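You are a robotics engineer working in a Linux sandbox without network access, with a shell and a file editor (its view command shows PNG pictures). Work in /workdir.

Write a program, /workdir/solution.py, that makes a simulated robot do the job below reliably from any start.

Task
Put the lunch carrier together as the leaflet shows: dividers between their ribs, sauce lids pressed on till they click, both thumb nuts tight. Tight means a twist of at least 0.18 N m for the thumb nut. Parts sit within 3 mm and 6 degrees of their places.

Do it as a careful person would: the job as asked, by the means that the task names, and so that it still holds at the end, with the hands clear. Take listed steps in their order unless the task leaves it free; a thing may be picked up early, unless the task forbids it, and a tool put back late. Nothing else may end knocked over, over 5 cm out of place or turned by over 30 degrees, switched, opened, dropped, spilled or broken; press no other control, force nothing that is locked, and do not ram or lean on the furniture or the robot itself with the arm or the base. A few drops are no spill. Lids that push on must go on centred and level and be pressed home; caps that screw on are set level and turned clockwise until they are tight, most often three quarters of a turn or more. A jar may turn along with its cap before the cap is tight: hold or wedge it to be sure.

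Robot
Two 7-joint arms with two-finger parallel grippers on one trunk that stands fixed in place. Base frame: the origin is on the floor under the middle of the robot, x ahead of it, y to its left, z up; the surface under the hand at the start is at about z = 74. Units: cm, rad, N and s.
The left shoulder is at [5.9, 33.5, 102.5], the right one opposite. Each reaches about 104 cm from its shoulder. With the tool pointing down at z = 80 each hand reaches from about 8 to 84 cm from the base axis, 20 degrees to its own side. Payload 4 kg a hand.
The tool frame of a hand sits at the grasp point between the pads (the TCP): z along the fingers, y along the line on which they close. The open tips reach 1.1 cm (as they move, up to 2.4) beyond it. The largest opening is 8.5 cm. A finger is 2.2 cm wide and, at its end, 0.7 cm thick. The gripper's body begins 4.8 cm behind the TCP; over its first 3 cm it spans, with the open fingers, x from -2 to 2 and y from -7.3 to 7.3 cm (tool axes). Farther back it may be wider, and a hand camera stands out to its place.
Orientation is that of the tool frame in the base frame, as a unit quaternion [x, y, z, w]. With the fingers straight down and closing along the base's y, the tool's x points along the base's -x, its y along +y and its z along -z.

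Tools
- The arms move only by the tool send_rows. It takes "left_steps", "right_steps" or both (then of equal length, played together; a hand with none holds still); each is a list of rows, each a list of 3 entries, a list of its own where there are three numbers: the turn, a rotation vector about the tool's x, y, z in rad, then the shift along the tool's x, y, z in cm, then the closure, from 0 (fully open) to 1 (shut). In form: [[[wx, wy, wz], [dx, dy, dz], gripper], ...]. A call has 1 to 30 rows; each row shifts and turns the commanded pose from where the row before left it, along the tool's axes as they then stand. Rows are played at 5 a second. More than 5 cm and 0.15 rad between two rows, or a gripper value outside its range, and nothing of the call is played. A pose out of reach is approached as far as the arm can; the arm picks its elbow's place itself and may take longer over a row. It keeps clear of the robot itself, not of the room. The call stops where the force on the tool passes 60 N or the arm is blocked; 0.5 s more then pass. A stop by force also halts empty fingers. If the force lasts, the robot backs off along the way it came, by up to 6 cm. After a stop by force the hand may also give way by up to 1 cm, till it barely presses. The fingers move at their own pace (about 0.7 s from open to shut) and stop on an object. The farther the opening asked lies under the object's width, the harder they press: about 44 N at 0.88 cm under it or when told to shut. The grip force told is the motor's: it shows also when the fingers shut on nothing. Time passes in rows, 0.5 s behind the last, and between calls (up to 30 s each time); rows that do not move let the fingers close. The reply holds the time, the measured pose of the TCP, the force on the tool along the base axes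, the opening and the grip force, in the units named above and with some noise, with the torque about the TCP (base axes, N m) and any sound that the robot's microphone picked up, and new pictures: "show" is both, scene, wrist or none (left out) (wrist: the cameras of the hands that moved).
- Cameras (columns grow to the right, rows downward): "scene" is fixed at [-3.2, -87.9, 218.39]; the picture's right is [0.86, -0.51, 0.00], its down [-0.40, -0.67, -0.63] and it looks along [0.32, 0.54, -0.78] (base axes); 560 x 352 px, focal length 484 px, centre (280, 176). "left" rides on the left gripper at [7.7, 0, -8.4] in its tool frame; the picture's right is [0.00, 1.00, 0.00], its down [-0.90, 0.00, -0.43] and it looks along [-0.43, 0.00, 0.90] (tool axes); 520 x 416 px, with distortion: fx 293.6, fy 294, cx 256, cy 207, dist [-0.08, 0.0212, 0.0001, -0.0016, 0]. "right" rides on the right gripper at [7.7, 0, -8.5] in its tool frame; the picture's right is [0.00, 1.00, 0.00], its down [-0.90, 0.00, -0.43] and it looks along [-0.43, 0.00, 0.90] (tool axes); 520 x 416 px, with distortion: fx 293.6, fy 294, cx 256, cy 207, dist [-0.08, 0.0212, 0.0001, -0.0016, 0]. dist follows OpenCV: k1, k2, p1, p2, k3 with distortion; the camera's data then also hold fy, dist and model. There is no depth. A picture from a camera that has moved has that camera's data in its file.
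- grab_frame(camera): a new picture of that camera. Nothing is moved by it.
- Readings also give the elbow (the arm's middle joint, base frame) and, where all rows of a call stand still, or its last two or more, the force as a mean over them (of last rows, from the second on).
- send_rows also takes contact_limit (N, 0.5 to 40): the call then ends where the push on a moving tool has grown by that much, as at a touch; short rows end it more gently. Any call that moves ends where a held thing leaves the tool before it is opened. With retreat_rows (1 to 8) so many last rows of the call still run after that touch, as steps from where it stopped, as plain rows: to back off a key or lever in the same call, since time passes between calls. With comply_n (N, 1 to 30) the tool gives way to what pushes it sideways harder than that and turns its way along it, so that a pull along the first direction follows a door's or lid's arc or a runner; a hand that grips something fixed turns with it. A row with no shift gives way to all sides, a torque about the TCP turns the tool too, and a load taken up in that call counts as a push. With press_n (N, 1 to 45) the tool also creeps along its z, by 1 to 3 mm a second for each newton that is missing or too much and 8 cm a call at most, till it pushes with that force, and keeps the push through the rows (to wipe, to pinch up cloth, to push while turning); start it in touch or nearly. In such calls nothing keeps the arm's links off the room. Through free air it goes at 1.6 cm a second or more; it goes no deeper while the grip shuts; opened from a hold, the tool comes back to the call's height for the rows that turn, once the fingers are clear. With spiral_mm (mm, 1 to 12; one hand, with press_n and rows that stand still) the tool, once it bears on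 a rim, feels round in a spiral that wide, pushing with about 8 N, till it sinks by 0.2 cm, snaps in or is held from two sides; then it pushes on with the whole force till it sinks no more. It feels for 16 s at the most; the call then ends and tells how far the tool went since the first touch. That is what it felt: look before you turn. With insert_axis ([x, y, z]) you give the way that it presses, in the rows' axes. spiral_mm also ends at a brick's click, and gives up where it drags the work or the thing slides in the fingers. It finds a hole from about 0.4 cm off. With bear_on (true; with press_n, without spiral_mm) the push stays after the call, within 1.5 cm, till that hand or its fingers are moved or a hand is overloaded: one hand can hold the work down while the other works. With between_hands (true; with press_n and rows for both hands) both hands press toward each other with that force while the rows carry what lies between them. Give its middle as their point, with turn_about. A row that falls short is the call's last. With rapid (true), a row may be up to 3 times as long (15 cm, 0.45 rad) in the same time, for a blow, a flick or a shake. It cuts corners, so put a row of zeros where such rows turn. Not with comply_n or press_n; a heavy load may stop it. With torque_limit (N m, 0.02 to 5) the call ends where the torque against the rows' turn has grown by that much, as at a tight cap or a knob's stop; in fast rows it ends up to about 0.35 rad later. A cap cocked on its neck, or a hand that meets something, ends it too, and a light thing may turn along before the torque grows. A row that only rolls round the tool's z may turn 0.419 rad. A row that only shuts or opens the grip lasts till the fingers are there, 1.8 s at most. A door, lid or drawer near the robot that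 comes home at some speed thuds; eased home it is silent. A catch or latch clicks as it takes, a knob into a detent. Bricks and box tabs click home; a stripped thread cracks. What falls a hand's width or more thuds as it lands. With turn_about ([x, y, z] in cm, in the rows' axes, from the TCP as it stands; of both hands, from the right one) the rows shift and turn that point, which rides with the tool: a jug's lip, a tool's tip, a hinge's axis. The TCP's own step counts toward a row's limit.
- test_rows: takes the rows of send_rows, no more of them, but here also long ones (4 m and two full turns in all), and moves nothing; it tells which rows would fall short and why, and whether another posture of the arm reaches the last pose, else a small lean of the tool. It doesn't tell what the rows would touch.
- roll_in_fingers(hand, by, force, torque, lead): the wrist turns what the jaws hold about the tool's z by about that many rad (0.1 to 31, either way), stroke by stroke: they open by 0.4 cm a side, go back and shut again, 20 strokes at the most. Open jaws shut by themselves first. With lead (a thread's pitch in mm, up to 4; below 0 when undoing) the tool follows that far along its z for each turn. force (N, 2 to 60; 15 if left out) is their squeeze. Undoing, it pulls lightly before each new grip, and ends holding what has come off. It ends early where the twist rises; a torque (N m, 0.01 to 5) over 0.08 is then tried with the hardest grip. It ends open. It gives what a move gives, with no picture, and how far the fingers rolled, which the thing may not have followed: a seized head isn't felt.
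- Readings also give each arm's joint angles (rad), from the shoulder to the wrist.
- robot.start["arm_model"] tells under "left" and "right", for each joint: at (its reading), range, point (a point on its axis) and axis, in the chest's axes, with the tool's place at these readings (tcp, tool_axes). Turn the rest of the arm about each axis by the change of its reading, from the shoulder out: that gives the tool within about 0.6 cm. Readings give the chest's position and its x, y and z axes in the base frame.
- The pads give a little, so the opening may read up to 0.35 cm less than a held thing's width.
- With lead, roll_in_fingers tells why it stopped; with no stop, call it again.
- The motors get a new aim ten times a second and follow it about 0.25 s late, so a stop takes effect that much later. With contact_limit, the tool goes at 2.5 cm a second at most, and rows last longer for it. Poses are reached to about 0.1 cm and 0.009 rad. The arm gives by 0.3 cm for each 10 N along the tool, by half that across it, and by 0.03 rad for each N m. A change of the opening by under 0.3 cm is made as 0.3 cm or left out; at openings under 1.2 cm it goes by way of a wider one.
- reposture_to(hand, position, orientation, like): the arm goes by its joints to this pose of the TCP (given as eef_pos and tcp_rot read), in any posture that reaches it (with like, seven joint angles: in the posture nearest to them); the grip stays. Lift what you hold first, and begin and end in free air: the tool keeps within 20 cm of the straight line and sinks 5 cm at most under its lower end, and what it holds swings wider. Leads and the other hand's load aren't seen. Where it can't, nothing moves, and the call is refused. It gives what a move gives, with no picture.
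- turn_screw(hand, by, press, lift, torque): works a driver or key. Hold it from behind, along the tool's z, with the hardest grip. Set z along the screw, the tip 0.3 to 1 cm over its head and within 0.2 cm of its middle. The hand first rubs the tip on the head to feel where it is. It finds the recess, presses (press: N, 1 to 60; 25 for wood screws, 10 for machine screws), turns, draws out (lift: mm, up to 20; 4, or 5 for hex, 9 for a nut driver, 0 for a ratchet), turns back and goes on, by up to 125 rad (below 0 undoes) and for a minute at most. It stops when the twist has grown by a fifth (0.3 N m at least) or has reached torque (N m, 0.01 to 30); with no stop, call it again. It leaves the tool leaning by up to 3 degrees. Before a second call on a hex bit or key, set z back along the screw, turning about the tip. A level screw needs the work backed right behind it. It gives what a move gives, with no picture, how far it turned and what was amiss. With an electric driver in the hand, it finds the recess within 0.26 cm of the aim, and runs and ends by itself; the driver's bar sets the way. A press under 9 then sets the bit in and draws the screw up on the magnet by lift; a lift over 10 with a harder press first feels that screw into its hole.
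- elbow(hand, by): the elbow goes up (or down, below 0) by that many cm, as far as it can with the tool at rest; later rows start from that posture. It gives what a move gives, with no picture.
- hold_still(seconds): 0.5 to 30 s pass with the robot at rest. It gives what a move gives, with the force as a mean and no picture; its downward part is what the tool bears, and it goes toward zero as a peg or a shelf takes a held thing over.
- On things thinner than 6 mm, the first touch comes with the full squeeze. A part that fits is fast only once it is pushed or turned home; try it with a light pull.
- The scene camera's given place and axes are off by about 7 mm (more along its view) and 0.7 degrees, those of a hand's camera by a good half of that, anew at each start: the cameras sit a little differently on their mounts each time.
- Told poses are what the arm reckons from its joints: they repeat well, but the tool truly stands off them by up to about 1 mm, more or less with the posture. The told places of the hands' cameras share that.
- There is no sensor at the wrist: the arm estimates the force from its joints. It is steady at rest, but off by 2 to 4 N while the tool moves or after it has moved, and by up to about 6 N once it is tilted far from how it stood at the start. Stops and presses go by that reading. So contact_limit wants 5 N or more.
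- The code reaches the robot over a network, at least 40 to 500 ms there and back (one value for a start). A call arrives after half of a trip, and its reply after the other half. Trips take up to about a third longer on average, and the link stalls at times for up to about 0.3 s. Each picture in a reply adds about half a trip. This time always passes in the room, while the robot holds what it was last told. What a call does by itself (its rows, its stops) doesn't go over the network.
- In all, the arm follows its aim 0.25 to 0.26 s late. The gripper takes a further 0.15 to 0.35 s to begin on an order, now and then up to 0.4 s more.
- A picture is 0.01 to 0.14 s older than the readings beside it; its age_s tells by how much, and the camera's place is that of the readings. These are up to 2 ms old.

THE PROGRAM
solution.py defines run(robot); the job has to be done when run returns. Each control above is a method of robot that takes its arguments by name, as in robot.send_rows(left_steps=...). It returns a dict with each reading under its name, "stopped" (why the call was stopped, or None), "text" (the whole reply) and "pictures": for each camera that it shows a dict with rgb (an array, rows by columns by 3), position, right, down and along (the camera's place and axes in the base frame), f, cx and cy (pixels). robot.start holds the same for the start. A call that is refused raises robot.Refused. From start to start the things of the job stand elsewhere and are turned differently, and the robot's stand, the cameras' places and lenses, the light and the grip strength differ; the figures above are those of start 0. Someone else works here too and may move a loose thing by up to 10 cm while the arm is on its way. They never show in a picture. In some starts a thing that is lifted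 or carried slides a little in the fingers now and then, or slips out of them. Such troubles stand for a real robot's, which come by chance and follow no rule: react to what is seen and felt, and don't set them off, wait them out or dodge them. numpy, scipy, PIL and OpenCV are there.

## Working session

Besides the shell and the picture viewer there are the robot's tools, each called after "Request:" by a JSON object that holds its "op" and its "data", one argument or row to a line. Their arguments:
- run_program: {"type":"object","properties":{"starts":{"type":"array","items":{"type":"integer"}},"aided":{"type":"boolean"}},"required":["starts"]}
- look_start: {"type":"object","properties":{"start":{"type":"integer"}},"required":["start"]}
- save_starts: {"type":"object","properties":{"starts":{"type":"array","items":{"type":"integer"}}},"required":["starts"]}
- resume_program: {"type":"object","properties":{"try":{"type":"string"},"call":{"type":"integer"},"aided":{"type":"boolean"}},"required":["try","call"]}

Start 0 reads:
time_s: 0.0
left_eef_pos: [51.75, 16.63, 103.18]
left_tcp_rot: [0.001, 1.0, 0.0, 0.0]
left_wrist_force: [0.0, 0.0, 0.0]
left_ft_torque: [0.0, 0.0, 0.0]
left_finger_gap: 8.51
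left_grasp_force: 0.0
left_joint angles: [-0.136, 0.567, -0.843, 1.321, 0.417, 1.433, 2.461]
left_elbow: [27.91, 36.79, 138.19]
right_eef_pos: [48.3, -24.94, 107.73]
right_tcp_rot: [0.001, 1.0, 0.0, 0.001]
right_wrist_force: [0.0, 0.0, 0.0]
right_ft_torque: [0.0, 0.0, 0.0]
right_finger_gap: 8.51
right_grasp_force: 0.1
right_joint angles: [-0.522, 0.524, -1.194, 1.391, 0.483, 1.545, 2.506]
right_elbow: [23.3, -43.98, 139.2]
chest position: [-0.0, -0.01, 102.48]
chest axes: [[1.0, -0.0004, 0.0], [0.0004, 1.0, 0.0], [0.0, 0.0, 1.0]]
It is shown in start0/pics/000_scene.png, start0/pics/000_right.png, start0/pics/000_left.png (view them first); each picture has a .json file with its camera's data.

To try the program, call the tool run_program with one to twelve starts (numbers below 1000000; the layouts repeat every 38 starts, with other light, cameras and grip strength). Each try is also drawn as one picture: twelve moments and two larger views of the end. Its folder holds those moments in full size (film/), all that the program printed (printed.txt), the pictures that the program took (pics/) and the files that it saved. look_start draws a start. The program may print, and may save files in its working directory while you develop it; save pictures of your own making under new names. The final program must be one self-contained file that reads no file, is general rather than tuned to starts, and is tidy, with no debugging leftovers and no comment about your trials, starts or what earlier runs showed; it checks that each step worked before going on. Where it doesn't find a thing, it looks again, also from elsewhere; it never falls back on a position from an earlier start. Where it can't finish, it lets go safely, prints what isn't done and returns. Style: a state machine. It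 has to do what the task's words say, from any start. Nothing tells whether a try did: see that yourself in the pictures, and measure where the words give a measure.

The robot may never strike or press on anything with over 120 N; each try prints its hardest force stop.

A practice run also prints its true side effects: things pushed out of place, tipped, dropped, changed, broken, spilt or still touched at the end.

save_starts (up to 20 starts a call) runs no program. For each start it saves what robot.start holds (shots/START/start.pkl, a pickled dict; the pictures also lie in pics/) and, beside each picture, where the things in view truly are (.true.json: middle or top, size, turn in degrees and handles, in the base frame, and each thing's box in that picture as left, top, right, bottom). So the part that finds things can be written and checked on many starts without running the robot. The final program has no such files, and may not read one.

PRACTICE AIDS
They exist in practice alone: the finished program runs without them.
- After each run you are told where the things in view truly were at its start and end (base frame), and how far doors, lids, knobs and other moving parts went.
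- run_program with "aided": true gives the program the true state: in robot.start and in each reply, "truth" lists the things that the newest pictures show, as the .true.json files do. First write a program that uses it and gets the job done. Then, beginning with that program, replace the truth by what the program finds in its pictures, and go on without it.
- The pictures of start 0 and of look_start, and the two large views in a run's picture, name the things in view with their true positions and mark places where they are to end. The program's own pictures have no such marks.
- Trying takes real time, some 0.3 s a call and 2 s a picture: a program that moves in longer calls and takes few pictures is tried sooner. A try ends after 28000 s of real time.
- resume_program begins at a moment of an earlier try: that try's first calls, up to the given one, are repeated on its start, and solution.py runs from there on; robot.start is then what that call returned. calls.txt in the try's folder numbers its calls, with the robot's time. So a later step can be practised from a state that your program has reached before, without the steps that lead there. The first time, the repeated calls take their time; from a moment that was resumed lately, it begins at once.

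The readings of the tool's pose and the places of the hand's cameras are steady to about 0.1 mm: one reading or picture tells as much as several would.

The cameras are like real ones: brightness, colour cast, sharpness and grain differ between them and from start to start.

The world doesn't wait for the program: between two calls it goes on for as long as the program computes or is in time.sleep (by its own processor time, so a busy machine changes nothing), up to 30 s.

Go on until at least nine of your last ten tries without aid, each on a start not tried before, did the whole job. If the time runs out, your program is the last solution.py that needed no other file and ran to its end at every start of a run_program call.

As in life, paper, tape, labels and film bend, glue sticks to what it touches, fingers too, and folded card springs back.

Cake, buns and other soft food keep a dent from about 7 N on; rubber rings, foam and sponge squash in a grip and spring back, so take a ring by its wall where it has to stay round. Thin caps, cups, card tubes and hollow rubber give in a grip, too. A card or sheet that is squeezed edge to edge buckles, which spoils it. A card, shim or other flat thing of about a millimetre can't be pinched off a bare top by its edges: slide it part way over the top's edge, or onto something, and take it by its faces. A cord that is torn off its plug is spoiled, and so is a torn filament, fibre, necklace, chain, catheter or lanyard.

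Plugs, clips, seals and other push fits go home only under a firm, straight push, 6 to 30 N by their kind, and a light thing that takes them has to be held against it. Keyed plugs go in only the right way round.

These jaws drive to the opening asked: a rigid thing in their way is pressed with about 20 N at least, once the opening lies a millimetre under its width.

```bash
cd /workdir; ls -laR . | head -50; cat start0/pics/*.json; nproc; free -g; python3 -V
```

```text
.:
total 16
drwxr-xr-x  4 agent agent 4096 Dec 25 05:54 .
drwxr-xr-x 22 root  root  4096 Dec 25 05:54 ..
drwxr-xr-x  2 agent agent 4096 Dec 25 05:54 pics
drwxr-xr-x  3 agent agent 4096 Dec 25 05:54 start0

./pics:
total 8
drwxr-xr-x 2 agent agent 4096 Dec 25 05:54 .
drwxr-xr-x 4 agent agent 4096 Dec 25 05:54 ..

./start0:
total 12
drwxr-xr-x 3 agent agent 4096 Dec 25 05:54 .
drwxr-xr-x 4 agent agent 4096 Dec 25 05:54 ..
drwxr-xr-x 2 agent agent 4096 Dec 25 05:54 pics

./start0/pics:
total 964
drwxr-xr-x 2 agent agent   4096 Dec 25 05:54 .
drwxr-xr-x 3 agent agent   4096 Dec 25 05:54 ..
-rw-r--r-- 1 agent agent    263 Jan  1  1970 000_left.json
-rw-r--r-- 1 agent agent 302508 Jan  1  1970 000_left.png
-rw-r--r-- 1 agent agent    270 Jan  1  1970 000_right.json
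-rw-r--r-- 1 agent agent 291986 Jan  1  1970 000_right.png
-rw-r--r-- 1 agent agent    191 Jan  1  1970 000_scene.json
-rw-r--r-- 1 agent agent 368213 Jan  1  1970 000_scene.png
{"position": [44.02, 16.66, 111.55], "right": [-0.0003, 1.0, 0.0006], "down": [0.9028, 0.0, 0.43], "along": [0.43, 0.0006, -0.9028], "f": 293.6, "cx": 256.0, "cy": 207.0, "fy": 294.0, "dist": [-0.08, 0.0212, 0.0001, -0.0016, 0], "model": "radial", "age_s": 0.029}{"position": [40.63, -24.86, 116.12], "right": [0.0006, 1.0, 0.0013], "down": [0.9022, -0.001, 0.4312], "along": [0.4312, 0.0009, -0.9022], "f": 293.6, "cx": 256.0, "cy": 207.0, "fy": 294.0, "dist": [-0.08, 0.0212, 0.0001, -0.0016, 0], "model": "radial", "age_s": 0.036}{"position": [-3.2, -87.9, 218.39], "right": [0.8584, -0.513, 0.0], "down": [-0.4001, -0.6695, -0.6258], "along": [0.321, 0.5372, -0.78], "f": 483.6, "cx": 280.0, "cy": 176.0, "age_s": 0.025}2
               total        used        free      shared  buff/cache   available
Mem:               3           0           3           0           0           3
Swap:              0           0           0
Python 3.13.15
```

View /workdir/start0/pics/000_scene.png

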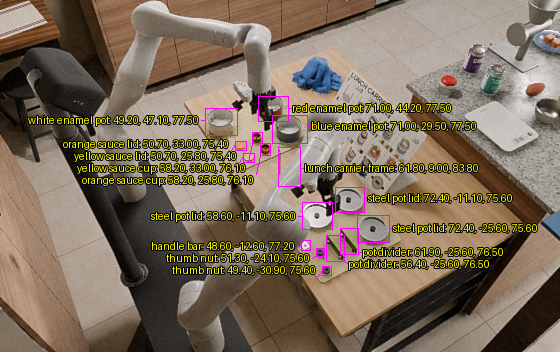

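View /workdir/start0/pics/000_right.png

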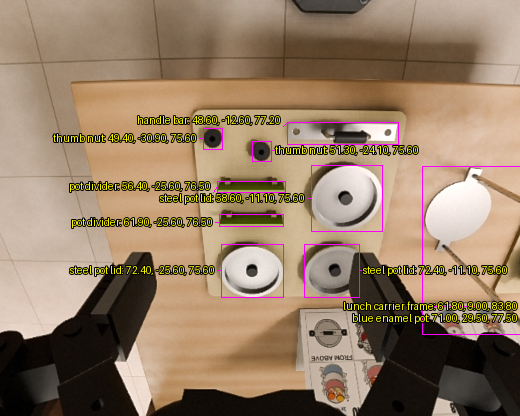

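View /workdir/start0/pics/000_left.png

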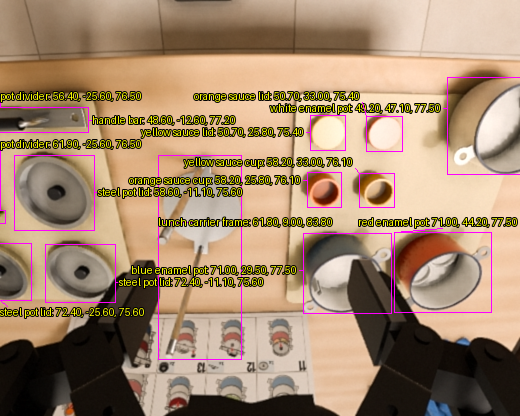

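Request:
{"op": "save_starts", "data": {
  "starts": [0,1,2,3,4,5,6,7,8,9,10,11,12,13,14,15,16,17,18,19]
}}

```text
shots/0: start.pkl, pics/000_scene.true.json, pics/000_right.true.json, pics/000_left.true.json
shots/1: start.pkl, pics/000_scene.true.json, pics/000_right.true.json, pics/000_left.true.json
shots/2: start.pkl, pics/000_scene.true.json, pics/000_right.true.json, pics/000_left.true.json
shots/3: start.pkl, pics/000_scene.true.json, pics/000_right.true.json, pics/000_left.true.json
shots/4: start.pkl, pics/000_scene.true.json, pics/000_right.true.json, pics/000_left.true.json
shots/5: start.pkl, pics/000_scene.true.json, pics/000_right.true.json, pics/000_left.true.json
shots/6: start.pkl, pics/000_scene.true.json, pics/000_right.true.json, pics/000_left.true.json
shots/7: start.pkl, pics/000_scene.true.json, pics/000_right.true.json, pics/000_left.true.json
shots/8: start.pkl, pics/000_scene.true.json, pics/000_right.true.json, pics/000_left.true.json
shots/9: start.pkl, pics/000_scene.true.json, pics/000_right.true.json, pics/000_left.true.json
shots/10: start.pkl, pics/000_scene.true.json, pics/000_right.true.json, pics/000_left.true.json
shots/11: start.pkl, pics/000_scene.true.json, pics/000_right.true.json, pics/000_left.true.json
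shots/12: start.pkl, pics/000_scene.true.json, pics/000_right.true.json, pics/000_left.true.json
shots/13: start.pkl, pics/000_scene.true.json, pics/000_right.true.json, pics/000_left.true.json
shots/14: start.pkl, pics/000_scene.true.json, pics/000_right.true.json, pics/000_left.true.json
shots/15: start.pkl, pics/000_scene.true.json, pics/000_right.true.json, pics/000_left.true.json
shots/16: start.pkl, pics/000_scene.true.json, pics/000_right.true.json, pics/000_left.true.json
shots/17: start.pkl, pics/000_scene.true.json, pics/000_right.true.json, pics/000_left.true.json
shots/18: start.pkl, pics/000_scene.true.json, pics/000_right.true.json, pics/000_left.true.json
shots/19: start.pkl, pics/000_scene.true.json, pics/000_right.true.json, pics/000_left.true.json
```

Request:
{"op": "look_start", "data": {
  "start": 1
}}

```text
time_s: 0.0
left_eef_pos: [39.98, 22.75, 109.56]
left_tcp_rot: [0.001, 1.0, 0.0, 0.0]
left_wrist_force: [0.0, 0.0, 0.0]
left_ft_torque: [0.0, 0.0, 0.0]
left_finger_gap: 8.53
left_grasp_force: 0.1
left_joint angles: [-0.059, 0.12, -0.4, 1.581, 0.047, 1.45, 2.8]
left_elbow: [10.81, 33.93, 144.31]
right_eef_pos: [42.42, -17.7, 106.27]
right_tcp_rot: [0.0, 1.0, 0.001, 0.0]
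right_wrist_force: [0.0, 0.0, 0.0]
right_ft_torque: [0.0, 0.0, 0.0]
right_finger_gap: 8.53
right_grasp_force: 0.0
right_joint angles: [-0.206, 0.3, -0.806, 1.546, 0.218, 1.388, 2.525]
right_elbow: [17.6, -36.21, 142.79]
chest position: [0.0, -0.0, 102.48]
chest axes: [[1.0, -0.0004, 0.0], [0.0004, 1.0, 0.0], [0.0, 0.0, 1.0]]
pictures: runs/002_start1/pics/000_scene.png, runs/002_start1/pics/000_right.png, runs/002_start1/pics/000_left.png
```

```bash
cd /workdir; ls shots/0/* ; python3 -c "
import json,pickle
for c in ['scene','left','right']:
    d=json.load(open(f'shots/0/pics/000_{c}.true.json'))
    print(c, type(d))
    if isinstance(d,list):
        for x in d: print(x)
    else: print(json.dumps(d))
s=pickle.load(open('shots/0/start.pkl','rb'))
for k,v in s.items():
    if k=='pictures':
        for c,p in v.items(): print(c,{a:(b if a!='rgb' else b.shape) for a,b in p.items()})
    else: print(k,repr(v))
"; pip list 2>/dev/null
```

```text
shots/0/start.pkl

shots/0/pics:
000_left.json
000_left.png
000_left.true.json
000_right.json
000_right.png
000_right.true.json
000_scene.json
000_scene.png
000_scene.true.json
scene <class 'dict'>
{"time_s": 0.0, "things": [{"name": "lunch carrier frame", "centre": [61.8, 9.0, 83.8], "size": [15.6, 11.2, 19.6], "yaw": -6.0, "tilt": 0, "foot_top_z": [74.0, 93.6], "box": [278, 147, 300, 186]}, {"name": "blue enamel pot", "centre": [71.0, 29.5, 77.5], "size": [15.3, 10.7, 5.5], "yaw": -45.0, "tilt": 0, "foot_top_z": [74.8, 80.3], "box": [272, 115, 307, 143]}, {"name": "steel pot lid", "centre": [72.4, -11.1, 75.6], "size": [10.8, 10.8, 1.6], "yaw": -90.0, "tilt": 0, "foot_top_z": [74.8, 76.4], "box": [335, 187, 364, 212]}, {"name": "pot divider", "centre": [61.9, -25.6, 76.5], "size": [9.8, 0.3, 3.4], "yaw": -90.0, "tilt": 0, "foot_top_z":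 [74.8, 78.2], "box": [340, 228, 358, 254]}, {"name": "white enamel pot", "centre": [49.2, 47.1, 77.5], "size": [15.3, 10.7, 5.5], "yaw": 120.0, "tilt": 0, "foot_top_z": [74.8, 80.3], "box": [205, 108, 237, 135]}, {"name": "steel pot lid", "centre": [72.4, -25.6, 75.6], "size": [10.8, 10.8, 1.6], "yaw": -90.0, "tilt": 0, "foot_top_z": [74.8, 76.4], "box": [357, 215, 389, 242]}, {"name": "pot divider", "centre": [56.4, -25.6, 76.5], "size": [9.8, 0.3, 3.4], "yaw": -90.0, "tilt": 0, "foot_top_z": [74.8, 78.2], "box": [326, 235, 344, 261]}, {"name": "red enamel pot", "centre": [71.0, 44.2, 77.5], "size": [15.3, 10.7, 5.5], "yaw": -45.0, "tilt": 0, "foot_top_z": [74.8, 80.3], "box": [258, 96, 288, 121]}, {"name": "steel pot lid", "centre": [58.6, -11.1, 75.6], "size": [10.8, 10.8, 1.6], "yaw": -90.0, "tilt": 0, "foot_top_z": [74.8, 76.4], "box": [302, 202, 332, 229]}, {"name": "yellow sauce cup", "centre": [58.2, 33.0, 76.1], "size": [4.0, 4.0, 2.6], "yaw": -90.0, "tilt": 0, "foot_top_z": [74.8, 77.4], "box": [252, 132, 262, 143]}, {"name": "orange sauce cup", "centre": [58.2, 25.8, 76.1], "size": [4.0, 4.0, 2.6], "yaw": -90.0, "tilt": 0, "foot_top_z": [74.8, 77.4], "box": [260, 143, 270, 155]}, {"name": "handle bar", "centre": [48.6, -12.6, 77.2], "size": [15.6, 2.4, 4.8], "yaw": -90.0, "tilt": 0, "foot_top_z": [74.8, 79.6], "box": [301, 240, 310, 250]}, {"name": "yellow sauce lid", "centre": [50.7, 25.8, 75.4], "size": [4.2, 4.2, 1.2], "yaw": 180.0, "tilt": 0, "foot_top_z": [74.8, 76.0], "box": [243, 153, 254, 162]}, {"name": "thumb nut", "centre": [51.3, -24.1, 75.6], "size": [2.6, 2.6, 1.6], "yaw": 72.0, "tilt": 0, "foot_top_z": [74.8, 76.4], "box": [316, 248, 324, 256]}, {"name": "orange sauce lid", "centre": [50.7, 33.0, 75.4], "size": [4.2, 4.2, 1.2], "yaw": 180.0, "tilt":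 0, "foot_top_z": [74.8, 76.0], "box": [235, 141, 246, 150]}, {"name": "thumb nut", "centre": [49.4, -30.9, 75.6], "size": [2.6, 2.6, 1.6], "yaw": -180.0, "tilt": 0, "foot_top_z": [74.8, 76.4], "box": [322, 266, 331, 275]}]}
left <class 'dict'>
{"time_s": 0.0, "things": [{"name": "lunch carrier frame", "centre": [61.8, 9.0, 83.8], "size": [15.6, 11.2, 19.6], "yaw": -6.0, "tilt": 0, "foot_top_z": [74.0, 93.6], "box": [158, 155, 241, 359]}, {"name": "blue enamel pot", "centre": [71.0, 29.5, 77.5], "size": [15.3, 10.7, 5.5], "yaw": -45.0, "tilt": 0, "foot_top_z": [74.8, 80.3], "box": [303, 233, 391, 313]}, {"name": "steel pot lid", "centre": [72.4, -11.1, 75.6], "size": [10.8, 10.8, 1.6], "yaw": -90.0, "tilt": 0, "foot_top_z": [74.8, 76.4], "box": [45, 244, 115, 302]}, {"name": "pot divider", "centre": [61.9, -25.6, 76.5], "size": [9.8, 0.3, 3.4], "yaw": -90.0, "tilt": 0, "foot_top_z": [74.8, 78.2], "box": [-17, 210, 5, 223]}, {"name": "white enamel pot", "centre": [49.2, 47.1, 77.5], "size": [15.3, 10.7, 5.5], "yaw": 120.0, "tilt": 0, "foot_top_z": [74.8, 80.3], "box": [447, 77, 526, 174]}, {"name": "steel pot lid", "centre": [72.4, -25.6, 75.6], "size": [10.8, 10.8, 1.6], "yaw": -90.0, "tilt": 0, "foot_top_z": [74.8, 76.4], "box": [-16, 243, 31, 300]}, {"name": "pot divider", "centre": [56.4, -25.6, 76.5], "size": [9.8, 0.3, 3.4], "yaw": -90.0, "tilt": 0, "foot_top_z": [74.8, 78.2], "box": [-16, 176, -9, 181]}, {"name": "red enamel pot", "centre": [71.0, 44.2, 77.5], "size": [15.3, 10.7, 5.5], "yaw": -45.0, "tilt": 0, "foot_top_z": [74.8, 80.3], "box": [394, 232, 491, 312]}, {"name": "steel pot lid", "centre": [58.6, -11.1, 75.6], "size": [10.8, 10.8, 1.6], "yaw": -90.0, "tilt": 0, "foot_top_z": [74.8, 76.4], "box": [14, 155, 94, 230]}, {"name": "yellow sauce cup", "centre":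 [58.2, 33.0, 76.1], "size": [4.0, 4.0, 2.6], "yaw": -90.0, "tilt": 0, "foot_top_z": [74.8, 77.4], "box": [359, 173, 394, 207]}, {"name": "orange sauce cup", "centre": [58.2, 25.8, 76.1], "size": [4.0, 4.0, 2.6], "yaw": -90.0, "tilt": 0, "foot_top_z": [74.8, 77.4], "box": [307, 172, 341, 207]}, {"name": "handle bar", "centre": [48.6, -12.6, 77.2], "size": [15.6, 2.4, 4.8], "yaw": -90.0, "tilt": 0, "foot_top_z": [74.8, 79.6], "box": [-16, 107, 88, 132]}, {"name": "yellow sauce lid", "centre": [50.7, 25.8, 75.4], "size": [4.2, 4.2, 1.2], "yaw": 180.0, "tilt": 0, "foot_top_z": [74.8, 76.0], "box": [310, 115, 345, 150]}, {"name": "thumb nut", "centre": [51.3, -24.1, 75.6], "size": [2.6, 2.6, 1.6], "yaw": 72.0, "tilt": 0, "foot_top_z": [74.8, 76.4]}, {"name": "orange sauce lid", "centre": [50.7, 33.0, 75.4], "size": [4.2, 4.2, 1.2], "yaw": 180.0, "tilt": 0, "foot_top_z": [74.8, 76.0], "box": [366, 116, 402, 151]}, {"name": "thumb nut", "centre": [49.4, -30.9, 75.6], "size": [2.6, 2.6, 1.6], "yaw": -180.0, "tilt": 0, "foot_top_z": [74.8, 76.4]}]}
right <class 'dict'>
{"time_s": 0.0, "things": [{"name": "lunch carrier frame", "centre": [61.8, 9.0, 83.8], "size": [15.6, 11.2, 19.6], "yaw": -6.0, "tilt": 0, "foot_top_z": [74.0, 93.6], "box": [422, 166, 526, 334]}, {"name": "blue enamel pot", "centre": [71.0, 29.5, 77.5], "size": [15.3, 10.7, 5.5], "yaw": -45.0, "tilt": 0, "foot_top_z": [74.8, 80.3], "box": [520, 254, 526, 278]}, {"name": "steel pot lid", "centre": [72.4, -11.1, 75.6], "size": [10.8, 10.8, 1.6], "yaw": -90.0, "tilt": 0, "foot_top_z": [74.8, 76.4], "box": [304, 244, 359, 297]}, {"name": "pot divider", "centre": [61.9, -25.6, 76.5], "size": [9.8, 0.3, 3.4], "yaw": -90.0, "tilt": 0, "foot_top_z": [74.8, 78.2], "box": [219, 214, 283, 226]}, {"name": "white enamel pot",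 "centre": [49.2, 47.1, 77.5], "size": [15.3, 10.7, 5.5], "yaw": 120.0, "tilt": 0, "foot_top_z": [74.8, 80.3]}, {"name": "steel pot lid", "centre": [72.4, -25.6, 75.6], "size": [10.8, 10.8, 1.6], "yaw": -90.0, "tilt": 0, "foot_top_z": [74.8, 76.4], "box": [221, 244, 283, 297]}, {"name": "pot divider", "centre": [56.4, -25.6, 76.5], "size": [9.8, 0.3, 3.4], "yaw": -90.0, "tilt": 0, "foot_top_z": [74.8, 78.2], "box": [217, 181, 285, 192]}, {"name": "red enamel pot", "centre": [71.0, 44.2, 77.5], "size": [15.3, 10.7, 5.5], "yaw": -45.0, "tilt": 0, "foot_top_z": [74.8, 80.3]}, {"name": "steel pot lid", "centre": [58.6, -11.1, 75.6], "size": [10.8, 10.8, 1.6], "yaw": -90.0, "tilt": 0, "foot_top_z": [74.8, 76.4], "box": [311, 165, 382, 231]}, {"name": "yellow sauce cup", "centre": [58.2, 33.0, 76.1], "size": [4.0, 4.0, 2.6], "yaw": -90.0, "tilt": 0, "foot_top_z": [74.8, 77.4]}, {"name": "orange sauce cup", "centre": [58.2, 25.8, 76.1], "size": [4.0, 4.0, 2.6], "yaw": -90.0, "tilt": 0, "foot_top_z": [74.8, 77.4]}, {"name": "handle bar", "centre": [48.6, -12.6, 77.2], "size": [15.6, 2.4, 4.8], "yaw": -90.0, "tilt": 0, "foot_top_z": [74.8, 79.6], "box": [287, 122, 398, 144]}, {"name": "yellow sauce lid", "centre": [50.7, 25.8, 75.4], "size": [4.2, 4.2, 1.2], "yaw": 180.0, "tilt": 0, "foot_top_z": [74.8, 76.0]}, {"name": "thumb nut", "centre": [51.3, -24.1, 75.6], "size": [2.6, 2.6, 1.6], "yaw": 72.0, "tilt": 0, "foot_top_z": [74.8, 76.4], "box": [252, 141, 271, 161]}, {"name": "orange sauce lid", "centre": [50.7, 33.0, 75.4], "size": [4.2, 4.2, 1.2], "yaw": 180.0, "tilt": 0, "foot_top_z": [74.8, 76.0]}, {"name": "thumb nut", "centre": [49.4, -30.9, 75.6], "size": [2.6, 2.6, 1.6], "yaw": -180.0, "tilt": 0, "foot_top_z": [74.8, 76.4], "box": [203, 128, 222, 149]}]}
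stopped None
text 'time_s: 0.0\nleft_eef_pos: [51.75, 16.63, 103.18]\nleft_tcp_rot: [0.001, 1.0, 0.0, 0.0]\nleft_wrist_force: [0.0, 0.0, 0.0]\nleft_ft_torque: [0.0, 0.0, 0.0]\nleft_finger_gap: 8.51\nleft_grasp_force: 0.0\nleft_joint angles: [-0.136, 0.567, -0.843, 1.321, 0.417, 1.433, 2.461]\nleft_elbow: [27.91, 36.79, 138.19]\nright_eef_pos: [48.3, -24.94, 107.73]\nright_tcp_rot: [0.001, 1.0, 0.0, 0.001]\nright_wrist_force: [0.0, 0.0, 0.0]\nright_ft_torque: [0.0, 0.0, 0.0]\nright_finger_gap: 8.51\nright_grasp_force: 0.1\nright_joint angles: [-0.522, 0.524, -1.194, 1.391, 0.483, 1.545, 2.506]\nright_elbow: [23.3, -43.98, 139.2]\nchest position: [-0.0, -0.01, 102.48]\nchest axes: [[1.0, -0.0004, 0.0], [0.0004, 1.0, 0.0], [0.0, 0.0, 1.0]]'
time_s 0.0
left_eef_pos [51.75, 16.63, 103.18]
left_tcp_rot [0.001, 1.0, 0.0, 0.0]
left_wrist_force [0.0, 0.0, 0.0]
left_ft_torque [0.0, 0.0, 0.0]
left_finger_gap 8.51
left_grasp_force 0.0
left_joint angles [-0.136, 0.567, -0.843, 1.321, 0.417, 1.433, 2.461]
left_elbow [27.91, 36.79, 138.19]
right_eef_pos [48.3, -24.94, 107.73]
right_tcp_rot [0.001, 1.0, 0.0, 0.001]
right_wrist_force [0.0, 0.0, 0.0]
right_ft_torque [0.0, 0.0, 0.0]
right_finger_gap 8.51
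right_grasp_force 0.1
right_joint angles [-0.522, 0.524, -1.194, 1.391, 0.483, 1.545, 2.506]
right_elbow [23.3, -43.98, 139.2]
chest position [-0.0, -0.01, 102.48]
chest axes [[1.0, -0.0004, 0.0], [0.0004, 1.0, 0.0], [0.0, 0.0, 1.0]]
scene {'position': array([ -3.2 , -87.9 , 218.39]), 'right': array([ 0.8584, -0.513 ,  0.    ]), 'down': array([-0.4001, -0.6695, -0.6258]), 'along': array([ 0.321 ,  0.5372, -0.78  ]), 'f': 483.6, 'cx': 280.0, 'cy': 176.0, 'age_s': 0.025, 'rgb': (352, 560, 3)}
right {'position': array([ 40.63, -24.86, 116.12]), 'right': array([6.0e-04, 1.0e+00, 1.3e-03]), 'down': array([ 0.9022, -0.001 ,  0.4312]), 'along': array([ 4.312e-01,  9.000e-04, -9.022e-01]), 'f': 293.6, 'cx': 256.0, 'cy': 207.0, 'fy': 294.0, 'dist': array([-0.08  ,  0.0212,  0.0001, -0.0016,  0.    ]), 'model': 'radial', 'age_s': 0.036, 'rgb': (416, 520, 3)}
left {'position': array([ 44.02,  16.66, 111.55]), 'right': array([-3.e-04,  1.e+00,  6.e-04]), 'down': array([0.9028, 0.    , 0.43  ]), 'along': array([ 4.300e-01,  6.000e-04, -9.028e-01]), 'f': 293.6, 'cx': 256.0, 'cy': 207.0, 'fy': 294.0, 'dist': array([-0.08  ,  0.0212,  0.0001, -0.0016,  0.    ]), 'model': 'radial', 'age_s': 0.029, 'rgb': (416, 520, 3)}
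arm_model {'left': {'at': [-0.13683, 0.5681, -0.84299, 1.32052, 0.41766, 1.43222, 2.46004], 'range': [[-3.05433, 3.05433], [-2.19911, 2.19911], [-3.05433, 3.05433], [0.03491, 2.53073], [-3.05433, 3.05433], [-2.04204, 2.04204], [-3.05433, 3.05433]], 'point': [[6.0, 33.0, -12.84], [5.93, 33.53, 0.0], [17.05, 35.71, 17.73], [27.92, 36.78, 35.72], [43.61, 23.29, 33.11], [51.74, 16.66, 31.64], [51.73, 16.65, 14.9]], 'axis': [[0.0, 0.0, -1.0], [-0.1364, 0.9907, 0.0], [0.5329, 0.0734, 0.843], [0.5328, 0.7448, -0.4017], [0.7689, -0.6244, -0.1379], [0.6304, 0.7763, 0.0], [0.0001, -0.0001, -1.0]], 'slides': [False, False, False, False, False, False, False], 'tcp': [51.74, 16.64, 0.69], 'tool_axes': [[-1.0, 0.0005, -0.0001], [0.0005, 1.0, -0.0001], [0.0001, -0.0001, -1.0]]}, 'right': {'at': [-0.5215, 0.52308, -1.19433, 1.39138, 0.48433, 1.54392, 2.50559], 'range': [[-3.05433, 3.05433], [-2.19911, 2.19911], [-3.05433, 3.05433], [0.03491, 2.53073], [-3.05433, 3.05433], [-2.04204, 2.04204], [-3.05433, 3.05433]], 'point': [[6.0, -33.0, -12.84], [5.73, -33.47, 0.0], [14.53, -39.25, 18.23], [23.31, -44.03, 36.75], [39.76, -31.22, 36.5], [48.27, -24.92, 36.22], [48.28, -24.91, 19.48]], 'axis': [[0.0, 0.0, 1.0], [0.4982, 0.867, 0.0], [-0.4331, 0.2489, -0.8663], [-0.5153, 0.7202, 0.4645], [-0.8049, -0.5928, 0.0261], [-0.593, 0.8052, -0.001], [-0.0013, 0.0003, 1.0]], 'slides': [False, False, False, False, False, False, False], 'tcp': [48.3, -24.92, 5.27], 'tool_axes': [[-1.0, 0.0012, -0.0013], [0.0012, 1.0, -0.0003], [0.0013, -0.0003, -1.0]]}}
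```

View /workdir/runs/002_start1/pics/000_scene.png

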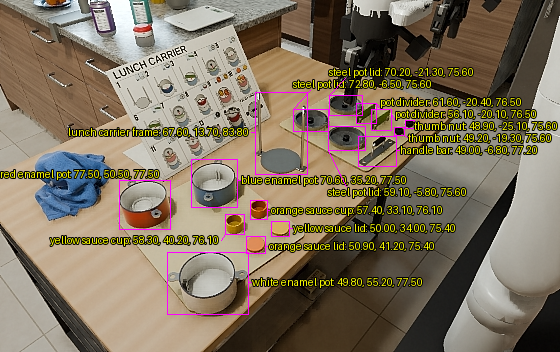

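Request:
{"op": "save_starts", "data": {
  "starts": [20,21,22,23,24,25,26,27,28,29,30,31,32,33,34,35,36,37]
}}

```text
shots/20: start.pkl, pics/000_scene.true.json, pics/000_right.true.json, pics/000_left.true.json
shots/21: start.pkl, pics/000_scene.true.json, pics/000_right.true.json, pics/000_left.true.json
shots/22: start.pkl, pics/000_scene.true.json, pics/000_right.true.json, pics/000_left.true.json
shots/23: start.pkl, pics/000_scene.true.json, pics/000_right.true.json, pics/000_left.true.json
shots/24: start.pkl, pics/000_scene.true.json, pics/000_right.true.json, pics/000_left.true.json
shots/25: start.pkl, pics/000_scene.true.json, pics/000_right.true.json, pics/000_left.true.json
shots/26: start.pkl, pics/000_scene.true.json, pics/000_right.true.json, pics/000_left.true.json
shots/27: start.pkl, pics/000_scene.true.json, pics/000_right.true.json, pics/000_left.true.json
shots/28: start.pkl, pics/000_scene.true.json, pics/000_right.true.json, pics/000_left.true.json
shots/29: start.pkl, pics/000_scene.true.json, pics/000_right.true.json, pics/000_left.true.json
shots/30: start.pkl, pics/000_scene.true.json, pics/000_right.true.json, pics/000_left.true.json
shots/31: start.pkl, pics/000_scene.true.json, pics/000_right.true.json, pics/000_left.true.json
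shots/32: start.pkl, pics/000_scene.true.json, pics/000_right.true.json, pics/000_left.true.json
shots/33: start.pkl, pics/000_scene.true.json, pics/000_right.true.json, pics/000_left.true.json
shots/34: start.pkl, pics/000_scene.true.json, pics/000_right.true.json, pics/000_left.true.json
shots/35: start.pkl, pics/000_scene.true.json, pics/000_right.true.json, pics/000_left.true.json
shots/36: start.pkl, pics/000_scene.true.json, pics/000_right.true.json, pics/000_left.true.json
shots/37: start.pkl, pics/000_scene.true.json, pics/000_right.true.json, pics/000_left.true.json
```

```bash
cd /workdir; mkdir -p v; cat > montage.py <<'E'
import sys,cv2,numpy as np
def montage(files,out,cols,scale=1,labels=None):
    ims=[cv2.imread(f) if isinstance(f,str) else f for f in files]
    ims=[cv2.resize(i,None,fx=scale,fy=scale,interpolation=cv2.INTER_CUBIC if scale>1 else cv2.INTER_AREA) if scale!=1 else i.copy() for i in ims]
    h=max(i.shape[0] for i in ims);w=max(i.shape[1] for i in ims)
    rows=(len(ims)+cols-1)//cols
    M=np.zeros((rows*h,cols*w,3),np.uint8)
    for k,i in enumerate(ims):
        if labels: cv2.putText(i,str(labels[k]),(4,16),0,0.55,(0,255,255),2)
        M[k//cols*h:k//cols*h+i.shape[0],k%cols*w:k%cols*w+i.shape[1]]=i
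    cv2.imwrite(out,M)
if __name__=='__main__':
    montage(sys.argv[4:],sys.argv[1],int(sys.argv[2]),float(sys.argv[3]),[f.split('/')[-1][:-4] for f in sys.argv[4:]])
E
python3 -c "
from montage import *
montage([f'shots/{i}/pics/000_scene.png' for i in range(12)],'v/m.png',3,1,list(range(12)))
"; pip list 2>/dev/null; python3 -c "import cv2,scipy,numpy;print(cv2.__version__,scipy.__version__,numpy.__version__)"; which gcc g++ cc
```

```text
4.12.0 1.16.1 2.3.5which: no gcc in (/usr/local/sbin:/usr/local/bin:/usr/sbin:/usr/bin:/sbin:/bin)
which: no g++ in (/usr/local/sbin:/usr/local/bin:/usr/sbin:/usr/bin:/sbin:/bin)
which: no cc in (/usr/local/sbin:/usr/local/bin:/usr/sbin:/usr/bin:/sbin:/bin)
```

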